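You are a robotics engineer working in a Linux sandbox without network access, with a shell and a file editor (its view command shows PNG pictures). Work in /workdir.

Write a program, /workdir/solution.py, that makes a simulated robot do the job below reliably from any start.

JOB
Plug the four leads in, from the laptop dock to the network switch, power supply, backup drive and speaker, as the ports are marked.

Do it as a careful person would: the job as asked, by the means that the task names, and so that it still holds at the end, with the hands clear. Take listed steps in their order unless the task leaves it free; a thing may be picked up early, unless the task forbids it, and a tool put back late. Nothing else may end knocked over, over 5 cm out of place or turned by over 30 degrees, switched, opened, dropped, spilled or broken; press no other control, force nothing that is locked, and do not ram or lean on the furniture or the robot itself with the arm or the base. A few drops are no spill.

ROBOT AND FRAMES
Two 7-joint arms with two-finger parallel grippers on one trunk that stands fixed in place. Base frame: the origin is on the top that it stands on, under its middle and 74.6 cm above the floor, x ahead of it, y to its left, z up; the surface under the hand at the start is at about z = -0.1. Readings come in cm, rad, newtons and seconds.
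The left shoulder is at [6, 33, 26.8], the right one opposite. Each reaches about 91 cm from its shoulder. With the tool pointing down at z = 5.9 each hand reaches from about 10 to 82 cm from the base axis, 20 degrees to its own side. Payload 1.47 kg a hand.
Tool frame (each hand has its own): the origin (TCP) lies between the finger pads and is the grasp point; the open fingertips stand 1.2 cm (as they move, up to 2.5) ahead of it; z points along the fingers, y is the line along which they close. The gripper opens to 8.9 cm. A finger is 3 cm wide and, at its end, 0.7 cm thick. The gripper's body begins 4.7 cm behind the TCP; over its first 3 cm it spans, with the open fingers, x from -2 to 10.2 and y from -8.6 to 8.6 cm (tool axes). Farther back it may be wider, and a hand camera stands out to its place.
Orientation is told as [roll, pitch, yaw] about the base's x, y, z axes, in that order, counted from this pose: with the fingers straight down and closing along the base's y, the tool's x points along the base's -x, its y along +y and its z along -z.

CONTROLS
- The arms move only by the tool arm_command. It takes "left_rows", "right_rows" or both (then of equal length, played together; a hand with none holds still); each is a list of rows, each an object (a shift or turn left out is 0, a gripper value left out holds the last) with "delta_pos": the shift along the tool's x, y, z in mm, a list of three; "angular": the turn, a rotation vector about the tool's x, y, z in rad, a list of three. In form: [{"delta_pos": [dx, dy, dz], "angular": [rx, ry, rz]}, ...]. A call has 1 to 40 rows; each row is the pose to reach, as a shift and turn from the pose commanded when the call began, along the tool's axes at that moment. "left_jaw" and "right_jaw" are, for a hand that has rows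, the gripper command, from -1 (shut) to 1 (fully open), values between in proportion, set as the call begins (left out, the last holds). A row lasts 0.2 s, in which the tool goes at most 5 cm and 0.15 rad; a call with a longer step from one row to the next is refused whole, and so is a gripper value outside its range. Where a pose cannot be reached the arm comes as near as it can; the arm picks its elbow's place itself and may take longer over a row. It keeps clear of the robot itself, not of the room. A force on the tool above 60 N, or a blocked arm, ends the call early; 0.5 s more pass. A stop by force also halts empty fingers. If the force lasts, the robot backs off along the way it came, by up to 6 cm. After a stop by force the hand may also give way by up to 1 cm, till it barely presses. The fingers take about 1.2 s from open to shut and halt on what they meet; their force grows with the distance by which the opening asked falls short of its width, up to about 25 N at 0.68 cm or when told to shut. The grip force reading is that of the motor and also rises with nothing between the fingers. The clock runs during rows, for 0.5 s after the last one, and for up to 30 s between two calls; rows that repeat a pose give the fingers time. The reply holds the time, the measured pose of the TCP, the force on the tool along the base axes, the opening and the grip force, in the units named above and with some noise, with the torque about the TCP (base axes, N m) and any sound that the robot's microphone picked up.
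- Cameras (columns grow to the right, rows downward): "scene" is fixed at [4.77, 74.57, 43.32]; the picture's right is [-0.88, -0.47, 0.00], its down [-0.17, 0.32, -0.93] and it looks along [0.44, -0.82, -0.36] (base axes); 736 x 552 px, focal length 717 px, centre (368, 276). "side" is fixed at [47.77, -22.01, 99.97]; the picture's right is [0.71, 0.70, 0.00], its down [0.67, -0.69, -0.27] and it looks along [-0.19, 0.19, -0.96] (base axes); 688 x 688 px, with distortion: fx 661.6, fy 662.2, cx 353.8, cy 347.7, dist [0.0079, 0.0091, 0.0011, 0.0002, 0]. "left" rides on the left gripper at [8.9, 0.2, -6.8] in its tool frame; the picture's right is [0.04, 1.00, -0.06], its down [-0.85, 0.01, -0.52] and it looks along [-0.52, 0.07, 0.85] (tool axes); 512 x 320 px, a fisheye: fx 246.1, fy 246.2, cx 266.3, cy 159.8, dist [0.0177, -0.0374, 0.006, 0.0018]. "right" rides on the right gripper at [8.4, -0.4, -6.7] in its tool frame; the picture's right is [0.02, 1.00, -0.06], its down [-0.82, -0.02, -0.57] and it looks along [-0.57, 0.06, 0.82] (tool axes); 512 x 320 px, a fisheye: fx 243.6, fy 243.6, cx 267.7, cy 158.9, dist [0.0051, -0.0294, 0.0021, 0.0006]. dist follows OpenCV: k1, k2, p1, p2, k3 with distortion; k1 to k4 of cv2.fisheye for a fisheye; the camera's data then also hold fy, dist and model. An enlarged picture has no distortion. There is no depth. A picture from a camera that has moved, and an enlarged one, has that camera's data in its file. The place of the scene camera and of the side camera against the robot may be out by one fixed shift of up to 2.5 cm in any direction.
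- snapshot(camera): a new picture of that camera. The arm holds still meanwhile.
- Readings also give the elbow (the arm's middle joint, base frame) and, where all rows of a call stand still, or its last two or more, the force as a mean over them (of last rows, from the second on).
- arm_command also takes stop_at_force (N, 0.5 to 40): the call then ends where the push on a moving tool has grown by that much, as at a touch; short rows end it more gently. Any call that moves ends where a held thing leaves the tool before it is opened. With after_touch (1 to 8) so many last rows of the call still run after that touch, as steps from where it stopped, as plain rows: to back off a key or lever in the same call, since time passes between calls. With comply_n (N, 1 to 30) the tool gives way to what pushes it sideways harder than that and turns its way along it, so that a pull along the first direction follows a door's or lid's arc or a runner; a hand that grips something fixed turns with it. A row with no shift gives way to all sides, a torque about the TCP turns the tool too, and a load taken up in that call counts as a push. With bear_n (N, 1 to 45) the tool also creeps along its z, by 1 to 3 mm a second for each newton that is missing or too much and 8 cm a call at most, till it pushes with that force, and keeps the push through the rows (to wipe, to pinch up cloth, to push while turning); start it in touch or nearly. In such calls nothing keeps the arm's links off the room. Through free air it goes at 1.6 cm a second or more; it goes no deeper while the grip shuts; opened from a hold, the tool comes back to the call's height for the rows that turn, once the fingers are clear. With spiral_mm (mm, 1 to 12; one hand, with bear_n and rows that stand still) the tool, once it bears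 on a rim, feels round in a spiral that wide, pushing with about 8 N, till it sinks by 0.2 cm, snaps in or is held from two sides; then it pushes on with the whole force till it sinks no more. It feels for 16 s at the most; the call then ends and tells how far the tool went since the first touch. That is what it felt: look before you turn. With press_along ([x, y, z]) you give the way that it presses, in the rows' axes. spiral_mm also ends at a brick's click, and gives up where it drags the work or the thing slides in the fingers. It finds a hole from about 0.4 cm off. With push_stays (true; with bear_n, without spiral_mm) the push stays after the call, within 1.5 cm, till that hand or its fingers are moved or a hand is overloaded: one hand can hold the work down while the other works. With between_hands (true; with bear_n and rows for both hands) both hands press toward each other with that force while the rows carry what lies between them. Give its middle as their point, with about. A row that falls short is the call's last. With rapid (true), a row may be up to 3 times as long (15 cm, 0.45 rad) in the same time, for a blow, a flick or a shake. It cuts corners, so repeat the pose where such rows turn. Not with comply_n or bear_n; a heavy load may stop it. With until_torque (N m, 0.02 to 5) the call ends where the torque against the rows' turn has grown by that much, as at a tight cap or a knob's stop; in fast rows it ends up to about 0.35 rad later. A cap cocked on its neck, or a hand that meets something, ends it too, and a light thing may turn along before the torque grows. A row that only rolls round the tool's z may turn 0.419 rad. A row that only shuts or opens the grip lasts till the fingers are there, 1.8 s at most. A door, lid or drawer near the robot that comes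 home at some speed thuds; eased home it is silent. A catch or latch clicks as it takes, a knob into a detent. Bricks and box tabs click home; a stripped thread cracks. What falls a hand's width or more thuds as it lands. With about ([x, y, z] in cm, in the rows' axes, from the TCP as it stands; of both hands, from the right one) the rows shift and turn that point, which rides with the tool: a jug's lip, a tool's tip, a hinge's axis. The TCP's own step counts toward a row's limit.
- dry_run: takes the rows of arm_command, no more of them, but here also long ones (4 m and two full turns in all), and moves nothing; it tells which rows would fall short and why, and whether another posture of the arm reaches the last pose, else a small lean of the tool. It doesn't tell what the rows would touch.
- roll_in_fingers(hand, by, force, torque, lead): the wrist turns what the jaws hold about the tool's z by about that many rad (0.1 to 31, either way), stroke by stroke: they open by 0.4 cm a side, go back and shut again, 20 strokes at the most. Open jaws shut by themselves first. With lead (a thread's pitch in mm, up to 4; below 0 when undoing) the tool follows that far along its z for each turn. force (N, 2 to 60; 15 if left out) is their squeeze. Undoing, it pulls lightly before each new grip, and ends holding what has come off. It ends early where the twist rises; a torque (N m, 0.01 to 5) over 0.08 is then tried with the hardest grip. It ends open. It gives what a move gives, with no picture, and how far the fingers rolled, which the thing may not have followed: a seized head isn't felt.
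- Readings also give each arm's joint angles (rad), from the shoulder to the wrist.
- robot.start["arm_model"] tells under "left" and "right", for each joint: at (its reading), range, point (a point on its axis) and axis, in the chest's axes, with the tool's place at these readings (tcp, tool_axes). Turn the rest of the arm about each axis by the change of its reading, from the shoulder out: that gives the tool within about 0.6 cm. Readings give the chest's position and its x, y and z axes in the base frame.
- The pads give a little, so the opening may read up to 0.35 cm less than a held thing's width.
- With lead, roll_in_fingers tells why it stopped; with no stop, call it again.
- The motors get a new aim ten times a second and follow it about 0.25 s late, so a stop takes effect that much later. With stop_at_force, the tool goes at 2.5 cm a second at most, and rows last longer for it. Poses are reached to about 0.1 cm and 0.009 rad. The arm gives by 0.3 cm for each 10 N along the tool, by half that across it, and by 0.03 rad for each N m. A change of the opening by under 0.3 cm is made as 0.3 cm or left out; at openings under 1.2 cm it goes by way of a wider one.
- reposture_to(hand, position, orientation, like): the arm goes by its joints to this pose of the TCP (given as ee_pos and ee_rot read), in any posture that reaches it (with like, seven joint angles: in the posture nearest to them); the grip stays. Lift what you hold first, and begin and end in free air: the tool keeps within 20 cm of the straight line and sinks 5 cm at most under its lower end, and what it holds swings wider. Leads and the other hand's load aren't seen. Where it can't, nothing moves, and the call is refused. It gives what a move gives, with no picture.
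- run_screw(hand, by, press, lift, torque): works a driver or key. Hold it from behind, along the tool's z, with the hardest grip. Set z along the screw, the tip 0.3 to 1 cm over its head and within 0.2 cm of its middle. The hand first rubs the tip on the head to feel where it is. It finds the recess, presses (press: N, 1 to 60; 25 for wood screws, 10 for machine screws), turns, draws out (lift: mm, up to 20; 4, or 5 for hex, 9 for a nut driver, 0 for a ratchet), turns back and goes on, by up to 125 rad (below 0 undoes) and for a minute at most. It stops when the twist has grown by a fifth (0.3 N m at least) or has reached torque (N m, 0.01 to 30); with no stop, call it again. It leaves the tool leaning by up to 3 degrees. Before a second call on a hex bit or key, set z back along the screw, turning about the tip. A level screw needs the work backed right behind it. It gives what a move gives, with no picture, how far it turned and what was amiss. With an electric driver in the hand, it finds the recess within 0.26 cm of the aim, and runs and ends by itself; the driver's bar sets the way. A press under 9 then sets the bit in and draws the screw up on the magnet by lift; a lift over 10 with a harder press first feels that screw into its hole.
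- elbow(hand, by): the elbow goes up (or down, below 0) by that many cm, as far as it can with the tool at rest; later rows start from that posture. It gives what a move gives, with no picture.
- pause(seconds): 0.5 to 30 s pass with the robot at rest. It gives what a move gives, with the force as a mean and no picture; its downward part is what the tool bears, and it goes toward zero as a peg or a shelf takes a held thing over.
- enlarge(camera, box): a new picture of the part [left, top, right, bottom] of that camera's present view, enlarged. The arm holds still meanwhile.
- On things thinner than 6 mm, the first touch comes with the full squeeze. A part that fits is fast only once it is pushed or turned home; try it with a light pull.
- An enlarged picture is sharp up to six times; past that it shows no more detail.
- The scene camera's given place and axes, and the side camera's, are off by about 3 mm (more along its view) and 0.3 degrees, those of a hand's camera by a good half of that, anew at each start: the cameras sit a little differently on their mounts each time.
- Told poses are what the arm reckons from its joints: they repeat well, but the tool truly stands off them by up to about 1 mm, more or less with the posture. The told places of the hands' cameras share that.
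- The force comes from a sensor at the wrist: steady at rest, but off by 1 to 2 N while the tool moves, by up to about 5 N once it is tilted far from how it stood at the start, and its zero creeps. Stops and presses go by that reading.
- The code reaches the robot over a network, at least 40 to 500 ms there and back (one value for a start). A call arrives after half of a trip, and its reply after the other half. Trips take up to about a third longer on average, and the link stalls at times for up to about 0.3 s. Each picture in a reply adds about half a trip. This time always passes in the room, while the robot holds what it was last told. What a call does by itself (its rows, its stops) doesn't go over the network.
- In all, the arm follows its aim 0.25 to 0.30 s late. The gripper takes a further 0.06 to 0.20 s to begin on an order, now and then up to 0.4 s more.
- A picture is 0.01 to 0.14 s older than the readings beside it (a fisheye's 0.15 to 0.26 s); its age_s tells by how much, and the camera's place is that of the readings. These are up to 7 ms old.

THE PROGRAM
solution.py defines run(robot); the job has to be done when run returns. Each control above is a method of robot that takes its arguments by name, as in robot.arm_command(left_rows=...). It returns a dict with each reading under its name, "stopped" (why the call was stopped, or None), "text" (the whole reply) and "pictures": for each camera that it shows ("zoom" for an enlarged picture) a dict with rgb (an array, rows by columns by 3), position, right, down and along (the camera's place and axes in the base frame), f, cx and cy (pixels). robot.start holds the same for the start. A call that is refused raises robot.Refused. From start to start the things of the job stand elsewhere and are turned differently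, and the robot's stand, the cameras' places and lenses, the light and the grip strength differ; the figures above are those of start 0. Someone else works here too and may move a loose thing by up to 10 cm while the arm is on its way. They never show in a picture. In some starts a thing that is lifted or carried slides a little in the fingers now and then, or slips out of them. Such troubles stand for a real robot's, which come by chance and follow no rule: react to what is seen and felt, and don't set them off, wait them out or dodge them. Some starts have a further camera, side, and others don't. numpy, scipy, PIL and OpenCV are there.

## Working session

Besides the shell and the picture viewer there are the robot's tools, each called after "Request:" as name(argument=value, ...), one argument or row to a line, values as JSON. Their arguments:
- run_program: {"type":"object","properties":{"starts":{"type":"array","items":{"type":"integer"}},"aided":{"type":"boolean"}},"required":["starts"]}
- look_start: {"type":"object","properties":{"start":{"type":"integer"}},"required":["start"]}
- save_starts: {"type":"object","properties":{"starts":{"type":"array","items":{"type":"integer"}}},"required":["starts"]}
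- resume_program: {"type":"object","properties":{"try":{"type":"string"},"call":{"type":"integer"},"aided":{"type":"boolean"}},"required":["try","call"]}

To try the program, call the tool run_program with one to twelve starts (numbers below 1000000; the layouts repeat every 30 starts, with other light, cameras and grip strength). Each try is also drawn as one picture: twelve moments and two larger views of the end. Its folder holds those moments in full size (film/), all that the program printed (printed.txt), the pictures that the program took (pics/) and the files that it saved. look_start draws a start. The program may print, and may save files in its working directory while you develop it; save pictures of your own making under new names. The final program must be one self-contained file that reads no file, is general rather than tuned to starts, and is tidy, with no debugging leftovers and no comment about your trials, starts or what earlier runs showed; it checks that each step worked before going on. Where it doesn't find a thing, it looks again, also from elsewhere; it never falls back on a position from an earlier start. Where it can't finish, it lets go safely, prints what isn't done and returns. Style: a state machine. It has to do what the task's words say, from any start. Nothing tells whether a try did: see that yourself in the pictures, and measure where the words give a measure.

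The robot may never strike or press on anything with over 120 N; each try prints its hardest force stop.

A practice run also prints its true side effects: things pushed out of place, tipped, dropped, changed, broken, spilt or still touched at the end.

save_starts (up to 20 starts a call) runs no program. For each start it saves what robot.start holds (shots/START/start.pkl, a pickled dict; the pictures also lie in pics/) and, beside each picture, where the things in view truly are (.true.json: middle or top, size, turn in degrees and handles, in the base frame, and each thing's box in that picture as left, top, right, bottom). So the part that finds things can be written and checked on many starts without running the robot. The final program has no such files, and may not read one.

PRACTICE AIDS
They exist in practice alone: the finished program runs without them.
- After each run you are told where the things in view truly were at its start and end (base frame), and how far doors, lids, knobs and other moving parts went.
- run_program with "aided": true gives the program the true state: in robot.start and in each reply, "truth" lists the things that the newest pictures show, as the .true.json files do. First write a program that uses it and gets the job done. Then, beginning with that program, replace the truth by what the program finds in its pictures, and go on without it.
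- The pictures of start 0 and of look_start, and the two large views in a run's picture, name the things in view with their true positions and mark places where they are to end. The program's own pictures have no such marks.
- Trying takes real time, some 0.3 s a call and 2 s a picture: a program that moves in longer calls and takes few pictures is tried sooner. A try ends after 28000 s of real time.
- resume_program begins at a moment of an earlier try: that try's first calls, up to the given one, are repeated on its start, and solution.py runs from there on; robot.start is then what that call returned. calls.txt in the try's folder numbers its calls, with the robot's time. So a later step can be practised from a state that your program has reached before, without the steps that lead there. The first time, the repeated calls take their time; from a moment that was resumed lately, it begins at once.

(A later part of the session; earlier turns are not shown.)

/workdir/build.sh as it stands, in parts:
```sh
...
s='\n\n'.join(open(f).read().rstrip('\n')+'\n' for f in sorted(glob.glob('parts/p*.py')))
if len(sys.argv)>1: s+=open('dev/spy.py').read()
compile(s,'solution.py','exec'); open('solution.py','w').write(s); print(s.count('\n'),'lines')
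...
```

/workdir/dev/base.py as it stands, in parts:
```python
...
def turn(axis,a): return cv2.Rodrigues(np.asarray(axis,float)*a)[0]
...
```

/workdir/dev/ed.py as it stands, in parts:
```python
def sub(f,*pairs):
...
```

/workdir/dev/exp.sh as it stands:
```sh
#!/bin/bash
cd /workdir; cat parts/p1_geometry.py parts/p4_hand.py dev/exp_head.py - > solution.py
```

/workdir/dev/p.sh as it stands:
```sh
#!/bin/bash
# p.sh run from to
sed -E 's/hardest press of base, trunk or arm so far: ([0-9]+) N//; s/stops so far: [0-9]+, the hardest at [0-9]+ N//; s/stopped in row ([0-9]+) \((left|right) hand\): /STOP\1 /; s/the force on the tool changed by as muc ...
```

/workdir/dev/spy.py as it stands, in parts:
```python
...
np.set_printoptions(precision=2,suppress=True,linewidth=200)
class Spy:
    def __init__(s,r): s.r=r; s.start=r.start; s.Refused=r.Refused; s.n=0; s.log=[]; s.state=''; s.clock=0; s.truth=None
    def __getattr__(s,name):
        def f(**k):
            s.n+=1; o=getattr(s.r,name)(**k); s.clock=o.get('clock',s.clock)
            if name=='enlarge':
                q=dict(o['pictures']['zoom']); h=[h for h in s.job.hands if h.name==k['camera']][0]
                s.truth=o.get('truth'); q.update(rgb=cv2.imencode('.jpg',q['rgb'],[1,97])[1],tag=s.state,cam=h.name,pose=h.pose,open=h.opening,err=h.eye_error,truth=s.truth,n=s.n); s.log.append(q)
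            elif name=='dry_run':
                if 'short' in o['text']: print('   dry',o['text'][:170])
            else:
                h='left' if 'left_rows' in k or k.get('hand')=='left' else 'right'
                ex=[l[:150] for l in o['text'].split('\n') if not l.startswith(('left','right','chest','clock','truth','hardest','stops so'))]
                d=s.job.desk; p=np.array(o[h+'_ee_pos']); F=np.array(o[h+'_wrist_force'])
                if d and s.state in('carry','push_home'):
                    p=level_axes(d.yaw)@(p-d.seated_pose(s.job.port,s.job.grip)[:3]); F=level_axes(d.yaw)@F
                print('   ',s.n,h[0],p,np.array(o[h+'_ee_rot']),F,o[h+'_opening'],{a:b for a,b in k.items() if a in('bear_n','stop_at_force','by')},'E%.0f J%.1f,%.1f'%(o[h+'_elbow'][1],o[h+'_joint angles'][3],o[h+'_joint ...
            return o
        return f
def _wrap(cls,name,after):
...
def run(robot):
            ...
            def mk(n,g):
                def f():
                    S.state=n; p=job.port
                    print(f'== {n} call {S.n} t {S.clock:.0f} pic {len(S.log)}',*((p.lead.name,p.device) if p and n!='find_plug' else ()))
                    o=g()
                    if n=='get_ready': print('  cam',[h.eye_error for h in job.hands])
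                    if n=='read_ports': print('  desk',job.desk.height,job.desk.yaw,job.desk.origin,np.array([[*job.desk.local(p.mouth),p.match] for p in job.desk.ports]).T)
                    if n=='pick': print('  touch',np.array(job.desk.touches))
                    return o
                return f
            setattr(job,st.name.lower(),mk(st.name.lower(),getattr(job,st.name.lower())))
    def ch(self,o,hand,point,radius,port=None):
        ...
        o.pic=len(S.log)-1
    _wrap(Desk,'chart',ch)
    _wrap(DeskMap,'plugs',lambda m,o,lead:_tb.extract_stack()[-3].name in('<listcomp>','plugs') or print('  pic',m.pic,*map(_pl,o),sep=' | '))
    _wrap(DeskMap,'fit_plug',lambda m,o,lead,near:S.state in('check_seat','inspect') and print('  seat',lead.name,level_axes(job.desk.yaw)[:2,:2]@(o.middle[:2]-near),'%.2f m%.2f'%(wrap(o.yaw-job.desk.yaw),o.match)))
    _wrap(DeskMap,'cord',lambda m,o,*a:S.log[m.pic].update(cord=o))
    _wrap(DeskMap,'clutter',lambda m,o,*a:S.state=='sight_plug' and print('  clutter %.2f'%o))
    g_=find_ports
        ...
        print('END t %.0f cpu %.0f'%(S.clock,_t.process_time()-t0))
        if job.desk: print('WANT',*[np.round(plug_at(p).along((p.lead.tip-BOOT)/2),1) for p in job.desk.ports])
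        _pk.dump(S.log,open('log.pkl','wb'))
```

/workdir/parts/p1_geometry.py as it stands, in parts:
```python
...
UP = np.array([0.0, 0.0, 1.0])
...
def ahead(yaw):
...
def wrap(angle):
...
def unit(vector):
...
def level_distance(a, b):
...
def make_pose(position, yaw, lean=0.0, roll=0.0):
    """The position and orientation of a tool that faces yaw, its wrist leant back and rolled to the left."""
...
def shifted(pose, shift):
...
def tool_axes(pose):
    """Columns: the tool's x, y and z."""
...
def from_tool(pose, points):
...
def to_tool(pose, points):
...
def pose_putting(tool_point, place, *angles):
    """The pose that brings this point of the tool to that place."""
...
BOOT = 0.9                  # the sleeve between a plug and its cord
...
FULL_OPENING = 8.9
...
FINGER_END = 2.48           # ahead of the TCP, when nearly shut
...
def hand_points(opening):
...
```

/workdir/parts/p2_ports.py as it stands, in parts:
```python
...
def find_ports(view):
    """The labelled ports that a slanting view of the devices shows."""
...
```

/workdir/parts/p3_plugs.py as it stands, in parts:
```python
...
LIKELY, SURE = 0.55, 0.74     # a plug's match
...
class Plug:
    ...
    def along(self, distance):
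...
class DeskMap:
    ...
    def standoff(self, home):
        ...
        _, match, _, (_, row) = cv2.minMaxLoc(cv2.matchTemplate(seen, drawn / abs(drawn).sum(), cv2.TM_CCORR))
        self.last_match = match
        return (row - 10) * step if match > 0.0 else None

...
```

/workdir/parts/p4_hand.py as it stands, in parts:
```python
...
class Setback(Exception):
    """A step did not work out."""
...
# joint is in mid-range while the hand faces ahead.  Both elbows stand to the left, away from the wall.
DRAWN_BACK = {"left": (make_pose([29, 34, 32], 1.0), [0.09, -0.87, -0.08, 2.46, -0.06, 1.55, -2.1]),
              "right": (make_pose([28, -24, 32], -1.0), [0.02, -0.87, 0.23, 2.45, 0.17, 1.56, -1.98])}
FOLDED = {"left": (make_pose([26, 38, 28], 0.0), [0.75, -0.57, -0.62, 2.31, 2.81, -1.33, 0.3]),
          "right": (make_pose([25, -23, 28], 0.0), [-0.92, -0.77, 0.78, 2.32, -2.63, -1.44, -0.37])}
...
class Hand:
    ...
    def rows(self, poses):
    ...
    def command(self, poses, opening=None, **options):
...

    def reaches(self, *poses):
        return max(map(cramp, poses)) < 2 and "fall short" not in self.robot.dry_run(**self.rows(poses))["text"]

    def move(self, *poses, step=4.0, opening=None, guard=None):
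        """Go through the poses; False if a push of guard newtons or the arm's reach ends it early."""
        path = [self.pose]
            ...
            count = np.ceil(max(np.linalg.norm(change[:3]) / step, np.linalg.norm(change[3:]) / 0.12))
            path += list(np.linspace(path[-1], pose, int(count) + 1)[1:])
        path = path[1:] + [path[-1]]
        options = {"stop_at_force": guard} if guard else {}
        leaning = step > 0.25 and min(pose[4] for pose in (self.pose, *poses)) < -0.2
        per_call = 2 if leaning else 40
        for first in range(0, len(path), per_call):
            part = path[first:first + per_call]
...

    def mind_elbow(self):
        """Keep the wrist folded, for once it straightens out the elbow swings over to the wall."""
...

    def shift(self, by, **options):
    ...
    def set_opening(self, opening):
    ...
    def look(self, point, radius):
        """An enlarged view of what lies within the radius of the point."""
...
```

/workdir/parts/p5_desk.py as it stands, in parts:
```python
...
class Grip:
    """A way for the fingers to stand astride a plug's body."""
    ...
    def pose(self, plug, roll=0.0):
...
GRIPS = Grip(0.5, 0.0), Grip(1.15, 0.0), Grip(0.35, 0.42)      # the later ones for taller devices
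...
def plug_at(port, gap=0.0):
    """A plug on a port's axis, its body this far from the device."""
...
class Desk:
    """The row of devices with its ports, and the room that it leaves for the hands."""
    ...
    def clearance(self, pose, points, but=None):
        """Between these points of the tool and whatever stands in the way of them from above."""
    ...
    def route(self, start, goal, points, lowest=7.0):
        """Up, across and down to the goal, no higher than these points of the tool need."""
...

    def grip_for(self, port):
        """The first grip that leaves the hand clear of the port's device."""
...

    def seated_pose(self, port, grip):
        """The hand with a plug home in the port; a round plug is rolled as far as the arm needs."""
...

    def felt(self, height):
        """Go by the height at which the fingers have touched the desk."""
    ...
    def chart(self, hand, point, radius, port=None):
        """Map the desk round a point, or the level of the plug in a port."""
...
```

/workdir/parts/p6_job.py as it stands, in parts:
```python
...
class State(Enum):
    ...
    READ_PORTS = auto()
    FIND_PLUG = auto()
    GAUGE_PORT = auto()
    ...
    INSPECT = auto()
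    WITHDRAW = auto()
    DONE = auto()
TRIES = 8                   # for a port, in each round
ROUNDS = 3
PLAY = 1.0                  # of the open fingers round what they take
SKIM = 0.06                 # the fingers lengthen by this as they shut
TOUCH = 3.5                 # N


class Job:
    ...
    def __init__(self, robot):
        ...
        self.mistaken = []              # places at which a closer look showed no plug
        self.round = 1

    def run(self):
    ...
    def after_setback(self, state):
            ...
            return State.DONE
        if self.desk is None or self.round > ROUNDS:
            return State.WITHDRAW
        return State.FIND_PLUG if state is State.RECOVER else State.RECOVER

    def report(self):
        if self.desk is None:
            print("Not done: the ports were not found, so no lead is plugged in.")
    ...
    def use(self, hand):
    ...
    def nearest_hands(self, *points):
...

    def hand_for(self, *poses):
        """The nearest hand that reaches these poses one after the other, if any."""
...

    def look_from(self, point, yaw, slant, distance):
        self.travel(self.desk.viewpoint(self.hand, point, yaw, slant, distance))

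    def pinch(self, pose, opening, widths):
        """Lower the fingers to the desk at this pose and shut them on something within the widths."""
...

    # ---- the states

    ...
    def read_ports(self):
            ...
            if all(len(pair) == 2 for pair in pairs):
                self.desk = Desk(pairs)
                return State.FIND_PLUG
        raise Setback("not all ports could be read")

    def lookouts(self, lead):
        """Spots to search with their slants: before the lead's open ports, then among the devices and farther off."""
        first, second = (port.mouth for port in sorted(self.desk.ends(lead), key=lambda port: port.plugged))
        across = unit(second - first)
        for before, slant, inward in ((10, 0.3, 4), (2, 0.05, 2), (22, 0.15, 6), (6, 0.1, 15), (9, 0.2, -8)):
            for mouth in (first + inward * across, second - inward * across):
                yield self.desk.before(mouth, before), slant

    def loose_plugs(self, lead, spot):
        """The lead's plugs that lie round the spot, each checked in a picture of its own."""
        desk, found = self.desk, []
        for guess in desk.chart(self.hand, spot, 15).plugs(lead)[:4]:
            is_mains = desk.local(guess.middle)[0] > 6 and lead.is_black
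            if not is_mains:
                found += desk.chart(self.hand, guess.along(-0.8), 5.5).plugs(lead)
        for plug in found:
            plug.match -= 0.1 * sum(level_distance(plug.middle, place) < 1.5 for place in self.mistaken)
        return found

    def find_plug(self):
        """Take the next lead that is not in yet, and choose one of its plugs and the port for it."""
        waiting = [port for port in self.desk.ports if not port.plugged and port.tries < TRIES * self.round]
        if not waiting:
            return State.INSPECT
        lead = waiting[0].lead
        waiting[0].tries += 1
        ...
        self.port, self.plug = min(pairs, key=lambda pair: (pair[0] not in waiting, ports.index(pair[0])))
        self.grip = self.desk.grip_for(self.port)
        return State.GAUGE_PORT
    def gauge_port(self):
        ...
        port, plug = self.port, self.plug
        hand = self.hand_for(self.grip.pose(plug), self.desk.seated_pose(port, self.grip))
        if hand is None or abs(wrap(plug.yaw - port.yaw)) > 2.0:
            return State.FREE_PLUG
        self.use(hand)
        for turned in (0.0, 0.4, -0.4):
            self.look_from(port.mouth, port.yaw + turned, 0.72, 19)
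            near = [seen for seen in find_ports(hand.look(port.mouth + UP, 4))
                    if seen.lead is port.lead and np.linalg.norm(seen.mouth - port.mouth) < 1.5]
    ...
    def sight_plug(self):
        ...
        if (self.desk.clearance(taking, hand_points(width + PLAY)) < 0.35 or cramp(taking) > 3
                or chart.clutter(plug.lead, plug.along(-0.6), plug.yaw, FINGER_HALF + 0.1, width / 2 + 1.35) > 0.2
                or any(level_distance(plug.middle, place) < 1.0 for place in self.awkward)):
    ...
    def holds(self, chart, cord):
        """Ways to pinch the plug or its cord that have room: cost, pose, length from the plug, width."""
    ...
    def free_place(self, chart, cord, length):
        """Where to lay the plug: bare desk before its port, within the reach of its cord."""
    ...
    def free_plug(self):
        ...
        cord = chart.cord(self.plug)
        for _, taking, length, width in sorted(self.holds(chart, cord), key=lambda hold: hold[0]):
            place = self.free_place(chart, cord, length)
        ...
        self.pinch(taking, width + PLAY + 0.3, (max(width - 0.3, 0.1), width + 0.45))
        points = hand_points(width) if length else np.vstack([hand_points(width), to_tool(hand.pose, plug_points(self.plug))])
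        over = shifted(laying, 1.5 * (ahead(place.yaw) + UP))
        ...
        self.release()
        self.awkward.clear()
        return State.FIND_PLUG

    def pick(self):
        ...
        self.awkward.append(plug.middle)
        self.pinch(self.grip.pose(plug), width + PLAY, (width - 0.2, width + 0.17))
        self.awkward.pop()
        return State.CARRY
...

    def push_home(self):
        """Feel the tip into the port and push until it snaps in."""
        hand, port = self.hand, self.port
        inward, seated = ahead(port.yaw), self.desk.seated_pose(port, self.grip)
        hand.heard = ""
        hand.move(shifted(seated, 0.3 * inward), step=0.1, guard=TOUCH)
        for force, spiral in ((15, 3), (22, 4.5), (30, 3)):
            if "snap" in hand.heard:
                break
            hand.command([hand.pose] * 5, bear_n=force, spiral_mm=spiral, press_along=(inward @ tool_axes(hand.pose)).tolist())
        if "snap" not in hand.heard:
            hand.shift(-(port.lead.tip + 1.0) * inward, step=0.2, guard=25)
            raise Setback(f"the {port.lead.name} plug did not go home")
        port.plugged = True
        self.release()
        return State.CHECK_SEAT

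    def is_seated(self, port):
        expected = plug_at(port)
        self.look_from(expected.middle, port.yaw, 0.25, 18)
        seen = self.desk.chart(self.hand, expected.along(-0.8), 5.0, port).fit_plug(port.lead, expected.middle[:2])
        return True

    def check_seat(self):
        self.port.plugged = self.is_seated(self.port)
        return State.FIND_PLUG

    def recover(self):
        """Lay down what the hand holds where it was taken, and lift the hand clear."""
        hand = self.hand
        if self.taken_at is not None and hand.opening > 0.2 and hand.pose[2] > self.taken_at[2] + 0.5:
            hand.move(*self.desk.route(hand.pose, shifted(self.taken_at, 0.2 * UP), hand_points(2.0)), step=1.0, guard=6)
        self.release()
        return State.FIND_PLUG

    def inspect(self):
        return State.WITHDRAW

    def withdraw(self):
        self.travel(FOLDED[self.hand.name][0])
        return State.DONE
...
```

```bash
cd /workdir && python - <<'E'
import sys; sys.path.insert(0,'dev')
from ed import sub
sub('parts/p3_plugs.py',("if match > 0.0 else None","if match > LIKELY else None"))
sub('parts/p4_hand.py',
("[0.09, -0.87, -0.08, 2.46, -0.06, 1.55, -2.1]","[-2.6, 0.87, 2.7, 2.46, -0.3, 1.55, -2.1]"),
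("[0.75, -0.57, -0.62, 2.31, 2.81, -1.33, 0.3]","[-2.39, 0.57, 2.52, 2.31, 2.81, -1.33, 0.3]"),
("""            path += list(np.linspace(path[-1], pose, int(count) + 1)[1:])
        path = path[1:] + [path[-1]]
""","""            path += [*np.linspace(path[-1], pose, int(count) + 1)[1:], pose]
"""),
("for first in range(0, len(path), per_call):","for first in range(1, len(path), per_call):"),
("""    def mind_elbow(self):""",'''    def press(self, force, point, give=30, **options):
        """Push with this force at a point of the tool, giving way to more than so many newtons from the side."""
        self.command([self.pose] * 7, bear_n=round(np.linalg.norm(force), 1), comply_n=give, about=point.tolist(),
                     press_along=(unit(force) @ tool_axes(self.pose)).tolist(), **options)

    def mind_elbow(self):'''),
("""    def reaches(self, *poses):
        return max(map(cramp, poses)) < 2 and "fall short" not in self.robot.dry_run(**self.rows(poses))["text"]
""",'''    def reaches(self, *poses):
        """Whether it can come down to each of these poses in turn."""
        way = [pose for low in poses for pose in (shifted(low, 6 * UP), low)]
        return max(map(cramp, poses)) < 2 and "fall short" not in self.robot.dry_run(**self.rows(way))["text"]
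'''))
sub('parts/p5_desk.py',
(("    def grip_for(self, port):","    def seated_pose"),'''    def grip_for(self, port, grips):
        """The first of the grips that leaves the hand clear of the port's device."""
        return max(grips, key=lambda grip: min(self.clearance(grip.pose(plug_at(port)), hand_points(1.5), port), 0.3))

    def room_over(self, pose, least):
        """The lowest pose over this one in which the hand has room to open."""
        poses = [shifted(pose, UP * rise) for rise in range(least, 24)]
        return next((pose for pose in poses if self.clearance(pose, opening_hand()) > 0.6), poses[-1])

'''))
open('parts/p1_geometry.py','a').write('''

def opening_hand():
    return np.vstack([hand_points(opening) for opening in (2.0, FULL_OPENING)])
''')
sub('parts/p6_job.py',
(("    FIND_PLUG = auto()","    WITHDRAW = auto()"),'''    TAKE_STOCK = auto()
    FIND_PLUG = auto()
    GAUGE_PORT = auto()
    SIGHT_PLUG = auto()
    FREE_PLUG = auto()
    PICK = auto()
    CARRY = auto()
    PUSH_HOME = auto()
    CHECK_SEAT = auto()
    REGRIP = auto()
    RECOVER = auto()
'''),
("""        self.round = 1
""","""        self.unchecked = []             # ports to be looked at
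        self.round = 1
"""),
("return State.FIND_PLUG if state is State.RECOVER else","return State.TAKE_STOCK if state is State.RECOVER else"),
("if self.desk is None or self.round > ROUNDS:","if self.desk is None:"),
(("    def hand_for(self","    def look_from"),'''    def choose_hand(self, *poses):
        """Put the nearest hand that reaches these poses to work; False if neither does."""
        return any(self.use(hand).reaches(*poses) for hand in self.nearest_hands(*poses))

    def travel(self, pose, opening=FULL_OPENING):
        """Take the empty hand to a pose, or as near as it gets."""
        hand = self.hand
        if self.desk is None:
            return hand.move(pose, opening=opening)
        points = hand_points(FULL_OPENING) if min(opening, hand.opening) > 8 else opening_hand()
        return hand.move(*self.desk.route(hand.pose, pose, points), opening=opening)

'''),
(("    def pinch(self","    # ---- the states"),'''    def straddle(self, pose, width):
        """Lower the fingers to this pose, astride something of that width."""
        if not self.travel(self.desk.room_over(pose, 3), width + PLAY):
            raise Setback("the hand did not get over the lead")
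        self.hand.set_opening(width + PLAY)
        return self.hand.move(pose, step=0.24, guard=2 * TOUCH)

    def shut_on(self, narrowest, widest):
        self.hand.set_opening(0)
        self.taken_at = self.hand.pose
        if not narrowest < self.hand.opening < widest:
            raise Setback(f"the fingers shut to {self.hand.opening} cm")

    def reach_down(self, pose, width):
        """Set the fingers on the desk at this pose, astride something of that width."""
        hand = self.hand
        if self.straddle(shifted(pose, 0.7 * UP), width):
            hand.move(shifted(pose, -0.6 * UP), step=0.1, guard=TOUCH)
        over_desk = hand.pose[2] + SKIM - pose[2]
        if over_desk > 0.2:
            raise Setback("the fingers came down on something")
        self.desk.felt(self.desk.height + over_desk)
        hand.shift(SKIM * UP)

    def release(self):
        """Open the fingers a little and draw them out upward, till they have room to open fully."""
        hand = self.hand
        if self.taken_at is not None:
            hand.set_opening(hand.opening + PLAY + 0.2)
            self.taken_at = None
        hand.move(self.desk.room_over(hand.pose, 5 if hand.pose[2] < self.desk.height + 8 else 0), step=1.2)

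'''),
("""                self.desk = Desk(pairs)
                return State.FIND_PLUG
        raise Setback("not all ports could be read")
""",'''                self.desk = Desk(pairs)
                return State.TAKE_STOCK
        raise Setback("not all ports could be read")

    def waiting(self):
        return [port for port in self.desk.ports if not port.plugged and port.tries < TRIES * self.round]

    def take_stock(self):
        """Go on with the leads.  All ports are looked over after each round, and when a plug is heard to pop out."""
        along_the_row = sorted(self.desk.ports, key=lambda port: port.mouth[1])
        for hand in self.hands:
            if "pop" in hand.heard:
                hand.heard, self.unchecked = "", along_the_row
        if self.unchecked:
            self.port = self.unchecked.pop(0)
            return State.CHECK_SEAT
        if self.waiting():
            return State.FIND_PLUG
        if self.round == ROUNDS or self.round > 1 and all(port.plugged for port in along_the_row):
            return State.WITHDRAW
        self.round, self.unchecked = self.round + 1, along_the_row
        return State.TAKE_STOCK
'''),
("""        waiting = [port for port in self.desk.ports if not port.plugged and port.tries < TRIES * self.round]
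        if not waiting:
            return State.INSPECT
""","""        waiting = self.waiting()
"""),
("self.desk.grip_for(self.port)","self.desk.grip_for(self.port, GRIPS)"),
("""        hand = self.hand_for(self.grip.pose(plug), self.desk.seated_pose(port, self.grip))
        if hand is None or abs(wrap(plug.yaw - port.yaw)) > 2.0:
            return State.FREE_PLUG
        self.use(hand)
""","""        if (abs(wrap(plug.yaw - port.yaw)) > 2.0
                or not self.choose_hand(self.grip.pose(plug), self.desk.seated_pose(port, self.grip))):
            return State.FREE_PLUG
"""),
("find_ports(hand.look(port.mouth + UP, 4))","find_ports(self.hand.look(port.mouth + UP, 4))"),
("width / 2 + 1.35) > 0.2","width / 2 + 1.35) > 0.4"),
(("        for _, taking, length, width in sorted(self.holds","        points = hand_points(width) if length"),'''        holds = sorted(self.holds(chart, cord), key=lambda hold: hold[0])
        for hand, (_, taking, length, width) in product(self.nearest_hands(self.plug.middle), holds):
            if not self.use(hand).reaches(taking):
                continue
            place = self.free_place(chart, cord, length)
            if length:
                reverse = np.pi * np.sign(taking[5]) * (ahead(taking[5]) @ (self.plug.middle - taking[:3]) < 0)
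                laying = make_pose(place.along(-length) + UP * FINGER_END, np.clip(place.yaw + reverse, -2.0, 2.0))
            else:
                laying = pose_putting(to_tool(taking, self.plug.middle) + UP * width / 2, place.middle, place.yaw)
            if hand.reaches(taking, laying):
                break
        else:
            raise Setback(f"there is no room to take the {self.plug.lead.name} lead")
        self.awkward.append(from_tool(taking, [0, 0, FINGER_END]))
        self.reach_down(taking, width + 0.3)
        self.shut_on(max(width - 0.3, 0.1), width + 0.45)
'''),
("""        self.awkward.clear()
        return State.FIND_PLUG
""","""        self.awkward.clear()
        return State.TAKE_STOCK
"""),
("""        self.pinch(self.grip.pose(plug), width + PLAY, (width - 0.2, width + 0.17))
""","""        self.reach_down(self.grip.pose(plug), width)
        self.shut_on(width - 0.2, width + 0.17)
"""),
(("    def push_home(self):","    def withdraw"),'''    def push_home(self):
        """Feel the tip into the port, push ever harder until it snaps in, and try it with a light pull."""
        hand, port = self.hand, self.port
        inward, seated = ahead(port.yaw), self.desk.seated_pose(port, self.grip)
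        tip = to_tool(seated, port.mouth + port.lead.tip * inward)

        def depth():
            return (from_tool(hand.pose, tip) - port.mouth) @ inward

        def snapped(earlier=hand.heard.count("snap")):
            return hand.heard.count("snap") > earlier

        hand.move(shifted(seated, 0.3 * inward), step=0.1, guard=TOUCH)
        hand.press(10 * inward, tip, give=2)
        if depth() < ENTERED and not snapped():
            hand.press(10 * inward, tip, spiral_mm=4)
        for force in PUSHES:
            hand.press(force * inward, tip)
            if snapped() or depth() < ENTERED:
                break
        is_second_grip = self.grip not in GRIPS
        hand.press((-PULL if snapped() or is_second_grip else 1) * inward, tip, give=5)
        port.plugged = depth() > port.lead.tip - (0.6 if snapped() else 0.2) and (snapped() or is_second_grip)
        if not port.plugged and (depth() < ENTERED or is_second_grip):
            hand.move(shifted(seated, -(port.lead.tip + 1.0) * inward), step=0.2, guard=35)
            raise Setback(f"the {port.lead.name} plug did not go home")
        self.release()
        return State.TAKE_STOCK if is_second_grip else State.CHECK_SEAT

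    def check_seat(self):
        """Look at a port from above.  A plug counts as home only if it has both felt and looked so."""
        port, home = self.port, plug_at(self.port)
        self.use(self.nearest_hands(port.mouth, self.hand.pose[:3])[0])
        self.look_from(home.middle, port.yaw, 0.25, 18)
        standoff = self.desk.chart(self.hand, home.along(-1.5), 5.0, port).standoff(home)
        if standoff is None and not port.plugged or standoff is not None and standoff < 0.3 and port.plugged:
            return State.TAKE_STOCK
        self.plug = plug_at(port, standoff or 0.0)
        return State.REGRIP

    def regrip(self):
        """Take a plug that sits in its port by the boot, where the fingers can push on its shoulders."""
        port, (length, width, _) = self.port, self.port.lead.body
        self.grip = self.desk.grip_for(port, [Grip(length, grip.lean, 0.6) for grip in GRIPS])
        behind = self.plug.front - port.mouth - 0.25 * ahead(port.yaw)
        taking = shifted(self.desk.seated_pose(port, self.grip), behind)
        if not self.choose_hand(taking) or not self.straddle(taking, width):
            raise Setback(f"the hand did not get round the {port.lead.name} plug")
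        port.plugged = False
        self.shut_on(0.2, width + 0.2)
        self.taken_at = shifted(taking, -6 * ahead(port.yaw) - 1.6 * UP)
        return State.PUSH_HOME

    def recover(self):
        """Lay down what the hand holds where it was taken, and lift the hand clear."""
        hand = self.hand
        if self.taken_at is not None and hand.opening > 0.2 and hand.pose[2] > self.taken_at[2] + 0.5:
            hand.move(*self.desk.route(hand.pose, shifted(self.taken_at, 0.2 * UP), hand_points(2.0)), step=1.0, guard=6)
        self.release()
        return State.TAKE_STOCK

'''),
("TOUCH = 3.5                 # N\n","""ENTERED = 0.28              # a tip's depth from which it is surely in the port
TOUCH, PULL = 3.5, 2.5
PUSHES = 18, 26, 34, 42
"""),
("        self.use(self.nearest_hands(port.mouth, self.hand.pose[:3])[0])\n","""        if level_distance(port.mouth, self.hand.pose) > 6:
            self.use(self.nearest_hands(port.mouth)[0])
"""))
sub('dev/spy.py',
("class Spy:","""_out=open('trace.txt','w'); _print=print; _msgs=[]
def print(*a,**k):
    _print(*a,**k,file=_out)
    if _tb.extract_stack()[-2].name in('run','report'): _msgs.append(' '.join(map(str,a)))
class Spy:"""),
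("                    S.state=n; p=job.port\n","                    S.state=n; p=job.port; S.seq+={'free_plug':'F','regrip':'R','pick':'.'}.get(n,'')+(p.lead.name[0] if n=='push_home' else '')\n                    if n=='find_plug' and (S.clock>1100 or S.n>900): return State.WITHDRAW\n"),
("s.truth=None","s.truth=None; s.seq=''"),
(("    _wrap(DeskMap,'fit_plug'","    _wrap(DeskMap,'cord'"),"    _wrap(DeskMap,'standoff',lambda m,o,home:print('  seat',home.lead.name,o and round(o,2)))\n"),
("        _pk.dump(","        _print(S.seq); _print('; '.join(f'{m} x{_msgs.count(m)}' for m in dict.fromkeys(_msgs)).replace(' x1;',';')); _out.close()\n        _pk.dump("),
("np.round(plug_at(p).along((p.lead.tip-BOOT)/2),1) for p in job.desk.ports]","'%.1f,%.1f'%tuple(plug_at(p).along((p.lead.tip-BOOT)/2)[:2]) for p in job.desk.ports],'z%.1f'%(job.desk.height+3)"))
sub('parts/p3_plugs.py',("        self.last_match = match\n",""))
E
sed -i 's#/workdir/runs/\$1\*/printed.txt#/workdir/runs/${1/_/_start}/trace.txt#' dev/p.sh; ./build.sh dev
```

```text
1353 lines
```

Request:
run_program(
  starts=[60,70,77,82,62,88],
  aided=true,
)

```text
start 60: the program ran to its end; ended at 1176 s after 564 calls; force stops 0; side effects: none; picture: runs/019_start60/film.png
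truly, at the start (base frame, cm): network lead middle [21.2, 10.4, 0.1]; network plug middle [36.8, -0.7, 0.5], turned -98.0 degrees; network plug middle [30.3, 26.1, 0.5], turned -93.0 degrees; power lead middle [31.8, 7.2, 0.1]; power plug middle [36.8, 5.3, 0.5], turned -31.0 degrees; power plug middle [39.8, 14.4, 0.5], turned -66.0 degrees; drive lead middle [39.8, -15.8, 0.1]; drive plug middle [48.6, -11.9, 0.4], turned -107.0 degrees; drive plug middle [44.2, -17.7, 0.4], turned -44.0 degrees; sound lead middle [34.0, -28.4, 0.1]; sound plug middle [32.0, -7.1, 0.5], turned -36.0 degrees; sound plug middle [49.1, -29.3, 0.5], turned -17.0 degrees
truly, at the end (base frame, cm): network lead middle [32.1, 14.1, 0.8]; network plug middle [46.8, 3.2, 2.8], turned -78.0 degrees; network plug middle [39.8, 33.7, 2.9], turned -76.0 degrees; power lead middle [36.7, 12.0, 1.3]; power plug middle [45.3, 7.3, 2.8], turned -76.0 degrees; power plug middle [42.5, 19.4, 2.9], turned -77.0 degrees; drive lead middle [39.5, -12.7, 0.2]; drive plug middle [47.9, -5.4, 2.1], turned -81.0 degrees; drive plug middle [44.7, -17.4, 0.4], turned -67.0 degrees; sound lead middle [34.0, -28.4, 0.1]; sound plug middle [32.0, -7.1, 0.5], turned -36.0 degrees; sound plug middle [49.1, -29.3, 0.5], turned -17.0 degrees
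.n.nRn.p.pRp.pRp.pRpRp.p.pRp.pRp.pF.dRR
push_home: the power plug did not go home x6; regrip: the fingers shut to 0.0 cm x2; Not done: the drive lead is not plugged into the laptop dock.; Not done: the drive lead is not plugged into the backup drive.; Not done: the sound lead is not plugged into the laptop dock.; Not done: the sound lead is not plugged into the speaker.; END t 1176 cpu 50; WANT 46.8,3.2 39.7,33.7 45.5,7.4 42.7,19.5 48.5,-5.5 51.2,-17.6 47.8,-1.2 54.9,-31.6 z3.0 x1

start 70: the program ran to its end; ended at 601 s after 322 calls; force stops 0; side effects: none; picture: runs/019_start70/film.png
truly, at the start (base frame, cm): network lead middle [29.9, 23.6, -0.6]; network plug middle [29.6, 9.6, -0.2], turned -84.0 degrees; network plug middle [49.0, 27.3, -0.2], turned -167.0 degrees; power lead middle [34.8, 20.1, -0.6]; power plug middle [38.3, 10.5, -0.3], turned -124.0 degrees; power plug middle [42.4, 20.1, -0.3], turned -146.0 degrees; drive lead middle [22.3, -18.0, -0.6]; drive plug middle [28.9, -7.1, -0.4], turned -46.0 degrees; drive plug middle [28.0, -25.4, -0.4], turned -82.0 degrees; sound lead middle [17.9, -15.9, -0.6]; sound plug middle [28.1, 2.6, -0.3], turned -91.0 degrees; sound plug middle [31.0, -35.2, -0.3], turned -136.0 degrees
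truly, at the end (base frame, cm): network lead middle [33.8, 17.9, 0.1]; network plug middle [42.4, 0.4, 2.1], turned -105.0 degrees; network plug middle [50.2, 30.7, 2.1], turned -105.0 degrees; power lead middle [37.8, 12.7, 1.2]; power plug middle [43.4, 4.7, 2.1], turned -105.0 degrees; power plug middle [46.6, 16.7, 2.1], turned -105.0 degrees; drive lead middle [31.2, -12.0, 1.0]; drive plug middle [39.9, -8.1, 2.1], turned -104.0 degrees; drive plug middle [36.8, -20.0, 2.1], turned -105.0 degrees; sound lead middle [25.0, -16.8, 0.2]; sound plug middle [41.5, -3.9, 2.1], turned -105.0 degrees; sound plug middle [33.5, -34.2, 2.2], turned -104.0 degrees
.nF.n.p.p.d.d.sF.s
END t 600 cpu 36; WANT 42.3,0.4 50.4,30.7 43.3,4.7 46.4,16.7 39.8,-8.0 36.7,-20.0 41.3,-3.9 33.3,-34.1 z2.2 x1

start 77: the program ran to its end; ended at 1175 s after 696 calls; force stops 0; side effects: none; picture: runs/019_start77/film.png
truly, at the start (base frame, cm): network lead middle [19.2, 14.3, 0.2]; network plug middle [29.9, -1.4, 0.6], turned -115.0 degrees; network plug middle [34.9, 27.1, 0.6], turned -95.0 degrees; power lead middle [31.0, 17.4, 0.2]; power plug middle [28.8, 7.4, 0.5], turned -159.0 degrees; power plug middle [39.1, 14.4, 0.5], turned -129.0 degrees; drive lead middle [27.4, -15.3, 0.2]; drive plug middle [37.6, -8.4, 0.4], turned -72.0 degrees; drive plug middle [30.9, -21.9, 0.4], turned -99.0 degrees; sound lead middle [18.8, -30.4, 0.2]; sound plug middle [17.4, -7.6, 0.5], turned -16.0 degrees; sound plug middle [33.4, -40.1, 0.5], turned -65.0 degrees
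truly, at the end (base frame, cm): network lead middle [25.4, 10.8, 0.5]; network plug middle [39.4, -5.4, 2.9], turned -97.0 degrees; network plug middle [35.7, 26.3, 0.6], turned -95.0 degrees; power lead middle [31.0, 17.4, 0.2]; power plug middle [28.8, 7.4, 0.5], turned -159.0 degrees; power plug middle [39.1, 14.4, 0.5], turned -129.0 degrees; drive lead middle [27.4, -15.3, 0.2]; drive plug middle [37.6, -8.4, 0.4], turned -72.0 degrees; drive plug middle [30.9, -21.9, 0.4], turned -99.0 degrees; sound lead middle [18.8, -30.4, 0.2]; sound plug middle [17.4, -7.6, 0.5], turned -16.0 degrees; sound plug middle [33.4, -40.1, 0.5], turned -65.0 degrees
.n.nRn.nRn.nRn.nRn.nRn.nRn.nRn.nRn
push_home: the network plug did not go home x8; Not done: the network lead is not plugged into the network switch.; Not done: the power lead is not plugged into the laptop dock.; Not done: the power lead is not plugged into the power supply.; Not done: the drive lead is not plugged into the laptop dock.; Not done: the drive lead is not plugged into the backup drive.; Not done: the sound lead is not plugged into the laptop dock.; Not done: the sound lead is not plugged into the speaker.; END t 1174 cpu 54; WANT 39.4,-5.5 41.8,25.7 39.4,-0.9 40.5,11.3 38.3,-14.4 37.5,-26.6 39.0,-10.1 36.7,-41.0 z3.0 x1

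start 82: the program ran to its end; ended at 1134 s after 740 calls; force stops 0; side effects: pressed on wallx+ with the arm or base; picture: runs/019_start82/film.png
truly, at the start (base frame, cm): network lead middle [45.2, 6.7, 2.5]; network plug middle [60.4, -3.9, 0.5], turned -62.0 degrees; network plug middle [46.6, 24.4, 0.5], turned -65.0 degrees; power lead middle [36.7, 11.0, 0.4]; power plug middle [46.4, 4.0, 0.4], turned -121.0 degrees; power plug middle [40.7, 13.4, 0.5], turned -123.0 degrees; drive lead middle [31.8, -10.6, 0.1]; drive plug middle [39.7, -12.3, 0.3], turned -155.0 degrees; drive plug middle [32.3, -21.2, 0.3], turned -150.0 degrees; sound lead middle [31.1, -13.4, 0.1]; sound plug middle [43.0, -1.3, 0.4], turned -148.0 degrees; sound plug middle [41.5, -27.1, 0.4], turned -68.0 degrees
truly, at the end (base frame, cm): network lead middle [47.2, 12.7, 2.8]; network plug middle [60.2, -2.3, 0.7], turned -79.0 degrees; network plug middle [47.4, 32.8, 2.8], turned -89.0 degrees; power lead middle [44.4, 19.3, 1.9]; power plug middle [47.4, 11.6, 0.4], turned -7.0 degrees; power plug middle [47.4, 18.3, 2.8], turned 94.0 degrees; drive lead middle [40.5, -13.6, 1.6]; drive plug middle [47.7, -7.2, 2.8], turned -89.0 degrees; drive plug middle [47.8, -19.7, 2.7], turned -87.0 degrees; sound lead middle [35.5, -18.9, 0.8]; sound plug middle [48.0, -2.8, 2.8], turned -89.0 degrees; sound plug middle [48.4, -34.1, 2.9], turned -90.0 degrees
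F.n.pFFFF.d.d.s.sRs
find_plug: no loose network plug is to be seen x6; sight_plug: the power plug is not where it was seen x3; free_plug: the fingers came down on something x3; free_plug: the power lead caught on the way; Not done: the network lead is not plugged into the laptop dock.; Not done: the power lead is not plugged into the laptop dock.; END t 1134 cpu 158; WANT 47.7,1.9 47.4,32.8 47.5,5.8 47.3,18.3 47.6,-7.2 47.8,-19.6 47.9,-2.8 48.3,-34.1 z2.9 x1

start 62: the program ran to its end; ended at 1144 s after 726 calls; force stops 0; side effects: pressed on wallx+ with the arm or base; picture: runs/019_start62/film.png
truly, at the start (base frame, cm): network lead middle [30.0, 16.3, 0.0]; network plug middle [42.0, 0.2, 0.4], turned -92.0 degrees; network plug middle [43.2, 31.5, 0.4], turned -92.0 degrees; power lead middle [26.1, 10.4, 0.3]; power plug middle [33.2, 6.4, 0.3], turned -109.0 degrees; power plug middle [34.4, 13.4, 0.3], turned -70.0 degrees; drive lead middle [36.0, -15.0, 0.0]; drive plug middle [41.2, -14.4, 0.2], turned -139.0 degrees; drive plug middle [43.5, -21.1, 0.2], turned -93.0 degrees; sound lead middle [32.8, -15.1, 0.0]; sound plug middle [45.1, 3.8, 0.3], turned -91.0 degrees; sound plug middle [43.1, -29.9, 0.3], turned -50.0 degrees
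truly, at the end (base frame, cm): network lead middle [34.3, 15.2, 0.7]; network plug middle [46.3, -0.1, 2.7], turned -90.0 degrees; network plug middle [47.1, 31.1, 2.8], turned -91.0 degrees; power lead middle [39.0, 10.5, 1.3]; power plug middle [46.2, 4.3, 2.8], turned -92.0 degrees; power plug middle [46.4, 16.7, 2.7], turned -92.0 degrees; drive lead middle [38.6, -14.6, 1.7]; drive plug middle [45.8, -8.9, 2.7], turned -93.0 degrees; drive plug middle [45.6, -21.3, 2.7], turned -91.0 degrees; sound lead middle [35.0, -15.9, 0.3]; sound plug middle [44.9, 4.0, 0.3], turned -93.0 degrees; sound plug middle [45.6, -35.8, 2.8], turned -91.0 degrees
.nRn.nRn.p.p.dF.d.sRs
sight_plug: the sound plug is not where it was seen x12; Not done: the sound lead is not plugged into the laptop dock.; END t 1144 cpu 81; WANT 46.2,-0.2 47.0,31.1 46.1,4.3 46.4,16.6 45.7,-9.0 45.5,-21.3 46.2,-4.6 45.4,-35.9 z2.8 x1

start 88: the program ran to its end; ended at 888 s after 462 calls; force stops 0; side effects: none; picture: runs/019_start88/film.png
truly, at the start (base frame, cm): network lead middle [26.1, 18.6, 0.3]; network plug middle [25.9, -2.2, 0.7], turned -137.0 degrees; network plug middle [45.9, 26.1, 0.5], turned -86.0 degrees; power lead middle [35.7, 17.7, 0.1]; power plug middle [37.0, 7.5, 0.5], turned -127.0 degrees; power plug middle [45.9, 19.3, 0.5], turned -123.0 degrees; drive lead middle [25.0, -12.8, 0.1]; drive plug middle [33.1, -7.3, 0.4], turned -101.0 degrees; drive plug middle [31.5, -17.2, 0.4], turned -71.0 degrees; sound lead middle [19.5, -13.4, 0.2]; sound plug middle [28.1, 4.5, 0.5], turned -89.0 degrees; sound plug middle [35.7, -25.1, 0.5], turned -84.0 degrees
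truly, at the end (base frame, cm): network lead middle [35.8, 16.7, 0.8]; network plug middle [45.0, -0.5, 2.9], turned -99.0 degrees; network plug middle [50.0, 30.4, 2.9], turned -99.0 degrees; power lead middle [39.1, 11.3, 1.8]; power plug middle [45.4, 3.9, 2.8], turned -99.0 degrees; power plug middle [47.4, 16.1, 2.9], turned -99.0 degrees; drive lead middle [35.0, -14.3, 1.7]; drive plug middle [43.3, -9.1, 2.8], turned -99.0 degrees; drive plug middle [41.3, -21.4, 2.9], turned -99.0 degrees; sound lead middle [29.4, -19.5, 0.9]; sound plug middle [44.3, -4.9, 2.9], turned -99.0 degrees; sound plug middle [39.3, -35.8, 2.9], turned -98.0 degrees
.nRn.n.p.p.d.dF.sFFFFFFFF.s
END t 888 cpu 48; WANT 44.8,-0.5 49.8,30.4 45.3,3.9 47.2,16.1 43.1,-9.1 41.2,-21.3 44.2,-4.8 39.2,-35.7 z3.0 x1
```

```bash
cd /workdir; dev/p.sh 019_77 | awk '/== push_home/{n++} n>=2&&n<=3' | cut -c1-170 | head -42; echo; dev/p.sh 019_60 | awk '/== push_home/{n++} n>=2&&n<=6' | awk '/^==/{p=($2=="push_home")} p||/seat /' | cut -c1-170
```

```text
== push_home call 89 t 149 pic 32 network network switch
 90 l [-0.99 -0.03 0. ] [-0. -0. -0.08] [-1.4 -0.11 0.5 ] 1.51 {g3.5} STOP15 touch
 91 l [-0.47 0.01 0.02] [-0. 0.01 -0.08] [-9.32 -0.16 3.4 ] 1.51 {'bear_n': np.float64(10.0)} 
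 92 l [-0.3 -0.01 0.04] [ 0. 0.02 -0.08] [-17.8 0.55 5.4 ] 1.51 {'bear_n': np.float64(18.0)} 
 93 l [ 0.1 -0.02 0.05] [ 0. 0.02 -0.08] [-27.34 0.58 8.4 ] 1.51 {'bear_n': np.float64(26.0)} heard: snap
 94 l [-0.26 0. -0.01] [-0. -0. -0.08] [ 2.31 -0.01 -2.9 ] 1.51 {'bear_n': np.float64(2.5)} 
 95 l [-0.36 0. 0.07] [-0. -0. -0.08] [-0.02 0.2 -0.4 ] 2.68  
 96 l [-0.33 -0.01 5.11] [-0. -0. -0.08] [ 0.1 0.01 -0.1 ] 2.68  
== check_seat call 96 t 164 pic 32 network network switch
 97 l [45.38 25.9 13.91] [ 0.01 0. -0.08] [ 0.2 0.3 -0.1] 8.84  
 seat network 0.6
== regrip call 98 t 167 pic 33 network network switch
 100 l [37.85 26.09 7.24] [-0. 0. -0.08] [ 0.1 -0.1 0. ] 2.52  
 101 l [37.86 26.1 7.25] [ 0. 0. -0.08] [ 0.2 -0.3 0. ] 2.52  
 102 l [37.85 25.99 4.27] [-0. -0.01 -0.09] [0. 0.4 0.1] 2.52 {g7.0} 
 103 l [37.86 25.98 4.25] [-0. -0.01 -0.09] [ 0.2 -0.2 0.2] 0.52  
== push_home call 103 t 176 pic 33 network network switch
 104 l [-0.83 -0.07 -0.01] [-0. -0.01 -0.09] [-0.71 0.04 0.2 ] 0.52 {g3.5} STOP3 touch
 105 l [-0.51 -0.03 -0.02] [ 0. 0.01 -0.09] [-8.88 -0.62 0.8 ] 0.52 {'bear_n': np.float64(10.0)} 
 106 l [-0.46 -0.01 -0.02] [ 0. 0.02 -0.09] [-18.29 0.41 5.3 ] 0.52 {'bear_n': np.float64(18.0)} 
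 107 l [-0.45 -0.03 -0.03] [ 0. 0.03 -0.09] [-25.62 1.62 6. ] 0.52 {'bear_n': np.float64(26.0)} 
 108 l [-0.43 -0.03 -0.06] [ 0.01 0.04 -0.09] [-35.28 0.83 8.8 ] 0.57 {'bear_n': np.float64(34.0)} 
 109 l [-0.44 -0.03 -0.09] [ 0.01 0.05 -0.09] [-42.95 0.1 8.8 ] 0.57 {'bear_n': np.float64(42.0)} 
 110 l [-0.51 -0.04 0.17] [-0. -0.01 -0.09] [ 3.75 0.81 -2.3 ] 0.57 {'bear_n': np.float64(2.5)} 
 111 l [-2.49 0. 0.08] [ 0. 0.01 -0.08] [0.29 0.12 0.2 ] 0.52 {g35} heard: pop
push_home: the network plug did not go home
== recover call 111 t 192 pic 33 network network switch
 112 l [31.89 26.44 2.8 ] [ 0. 0.01 -0.08] [-0.1 -0.1 -0.1] 0.52 {g6} 
 113 l [31.89 26.44 2.8 ] [ 0. 0.01 -0.08] [-0.1 -0.1 -0.1] 1.69  
 114 l [31.79 26.47 7.81] [ 0. 0.01 -0.08] [ 0.1 0.4 -0.4] 1.69  
== take_stock call 114 t 201 pic 33 network network switch
== check_seat call 114 t 201 pic 33 sound speaker
 115 l [25.9 37.98 28. ] [ 0. -0. 0.] [-0.1 -0.2 0. ] 8.89  
 116 r [ 39.29 -41.45 18.27] [-0. 0. -0.08] [-0.5 0.2 0.3] 8.89  E-29 J2.0,-1.0
 seat sound None
== take_stock call 117 t 208 pic 34 sound speaker
== check_seat call 117 t 208 pic 34 drive backup drive
 118 r [ 41.58 -27.17 13.47] [ 0. 0. -0.08] [-0.3 0.1 0.2] 8.89  E-21 J2.1,-1.0
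 seat drive None
== take_stock call 119 t 211 pic 35 drive backup drive
== check_seat call 119 t 211 pic 35 drive laptop dock
 120 r [ 42.41 -14.93 13.5 ] [ 0. 0. -0.08] [-0.5 0.1 0.5] 8.89  E-16 J1.9,-1.1

== push_home call 68 t 139 pic 25 network network switch
 69 l [-0.21 -0.03 -0.01] [-0. 0. 0.23] [-0.3 0.48 -0.3 ] 1.48 {g3.5} STOP21 touch
 70 l [ 0.25 -0.03 0.01] [0. 0.01 0.23] [-9.7 -0.21 0.8 ] 1.48 {'bear_n': np.float64(10.0)} heard: snap
 71 l [ 0.27 -0.04 0.04] [0. 0.02 0.23] [-17.69 -1.02 3.5 ] 1.48 {'bear_n': np.float64(18.0)} 
 72 l [-0.34 0. -0.04] [-0. -0.01 0.23] [ 2.69 0.09 -3.8 ] 1.48 {'bear_n': np.float64(2.5)} 
 73 l [-0.35 0. -0.05] [ 0. -0.01 0.23] [0.02 0.1 0.2 ] 2.67  
 74 l [-0.46 0.03 5.03] [ 0. -0.01 0.23] [-0.25 0.26 0. ] 2.67  
== check_seat call 74 t 155 pic 25 network network switch
 seat network 0.48
== push_home call 81 t 169 pic 26 network network switch
 82 l [-0.66 -0.04 -0.05] [-0. 0. 0.23] [-0.07 0.12 0.1 ] 0.64 {g3.5} STOP4 touch
 83 l [-0.43 0.02 -0.04] [0. 0.01 0.23] [-8.31 -0.43 0.4 ] 0.64 {'bear_n': np.float64(10.0)} 
 84 l [-0.11 0.01 -0. ] [0. 0.02 0.23] [-18.82 -1.48 6.1 ] 0.64 {'bear_n': np.float64(18.0)} 
 85 l [-0.1 0.01 -0. ] [0. 0.03 0.23] [-25.53 -0.74 7.8 ] 0.64 {'bear_n': np.float64(26.0)} 
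 86 l [-0.07 0. 0.01] [0.01 0.04 0.23] [-34.89 -0.82 8.4 ] 0.64 {'bear_n': np.float64(34.0)} 
 87 l [ 0.19 -0.01 -0.1 ] [0.01 0.04 0.23] [-40.45 -0.87 9.6 ] 0.72 {'bear_n': np.float64(42.0)} 
 88 l [ 0.1 -0.04 0.13] [0. 0. 0.23] [ 2.34 0.79 -1.1 ] 0.72 {'bear_n': np.float64(2.5)} 
 89 l [-0.01 -0.02 0.13] [0. 0. 0.23] [0.07 0.29 0.1 ] 1.88  
 90 l [-0.07 -0.04 5.22] [0. 0. 0.23] [-0.22 0.36 0. ] 1.88  
== push_home call 107 t 225 pic 31 power laptop dock
 108 l [-0.39 -0.03 0.02] [-0.01 0. 0.23] [ 0.1 -0.43 0.2 ] 1.19 {g3.5} STOP16 touch
 109 l [ 0.12 -0.01 0.06] [-0. 0.01 0.23] [-10.29 1.67 2.4 ] 1.19 {'bear_n': np.float64(10.0)} heard: snap
 110 l [ 0.13 -0.01 0.08] [0. 0.02 0.23] [-17.56 2.64 3.6 ] 1.19 {'bear_n': np.float64(18.0)} 
 111 l [-0.23 -0.01 0.02] [-0.01 0. 0.23] [ 1.75 -1.74 -0.1 ] 1.19 {'bear_n': np.float64(2.5)} 
 112 l [-0.37 0.06 0.02] [-0.01 0. 0.23] [-0.03 0.31 0.1 ] 2.35  
 113 l [-0.39 0.04 5.03] [-0.01 0. 0.23] [-0.13 0.34 0.1 ] 2.35  
== check_seat call 113 t 240 pic 31 power laptop dock
 seat power 0.28
== push_home call 131 t 275 pic 36 power power supply
 132 l [-0.33 -0.02 0.02] [ 0.01 -0.01 0.23] [ 1.25 -0.8 -0.3 ] 1.19 {g3.5} STOP16 touch
 133 l [ 0.19 -0.01 0.04] [0.01 0.01 0.23] [-10.46 0.07 3.3 ] 1.19 {'bear_n': np.float64(10.0)} heard: snap
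 134 l [ 0.21 -0.01 0.06] [0.01 0.01 0.23] [-17.32 1.46 5. ] 1.19 {'bear_n': np.float64(18.0)} 
 135 l [-0.38 -0.03 0.03] [ 0. -0. 0.23] [ 2.09 -1.61 -3.3 ] 1.19 {'bear_n': np.float64(2.5)} 
 136 l [-0.38 -0.03 0.03] [ 0.01 -0. 0.23] [-0.16 0.65 0.2 ] 2.35  
 137 l [-0.47 -0.02 5.08] [ 0.01 -0. 0.23] [-0.18 0.55 0.2 ] 2.35  
== check_seat call 137 t 290 pic 36 power power supply
 seat power 0.44
== push_home call 144 t 304 pic 37 power power supply
 145 l [-0.62 -0.03 -0.07] [ 0. -0. 0.23] [ 1.33 -0. 0.1 ] 0.64 {g3.5} STOP4 touch
 146 l [-0.16 -0.02 -0.08] [0.01 0.01 0.22] [-9.52 0.57 1.5 ] 0.64 {'bear_n': np.float64(10.0)} 
 147 l [-0.14 -0.02 -0.05] [0.01 0.02 0.22] [-17.91 2.01 3.6 ] 0.64 {'bear_n': np.float64(18.0)} 
 148 l [-0.13 -0.02 -0.07] [0.01 0.03 0.22] [-25.75 2.29 5. ] 0.64 {'bear_n': np.float64(26.0)} 
 149 l [-0.1 -0.06 -0.15] [0.01 0.04 0.22] [-33.27 2.19 4.6 ] 0.64 {'bear_n': np.float64(34.0)} 
 150 l [ 0.03 -0.05 -0.2 ] [0.01 0.04 0.21] [-41.33 2.83 6.2 ] 0.67 {'bear_n': np.float64(42.0)} 
 151 l [-0.5 0. -0.02] [ 0. -0. 0.23] [-1.81 1.04 0.9 ] 0.67 {'bear_n': np.float64(2.5)} 
 152 l [-1.81 0.01 0.03] [ 0. -0. 0.23] [0.05 0.19 0.1 ] 0.67 {g35} heard: pop
push_home: the power plug did not go home
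== check_seat call 155 t 332 pic 37 sound speaker
 seat sound None
== check_seat call 158 t 340 pic 38 drive backup drive
 seat drive None
== check_seat call 160 t 343 pic 39 drive laptop dock
 seat drive None
== check_seat call 162 t 346 pic 40 sound laptop dock
 seat sound None
== check_seat call 164 t 348 pic 41 network laptop dock
 seat network -0.04
== check_seat call 166 t 350 pic 42 power laptop dock
 seat power 0.28
== check_seat call 169 t 358 pic 43 power power supply
 seat power None
== check_seat call 171 t 361 pic 44 network network switch
 seat network -0.04
```

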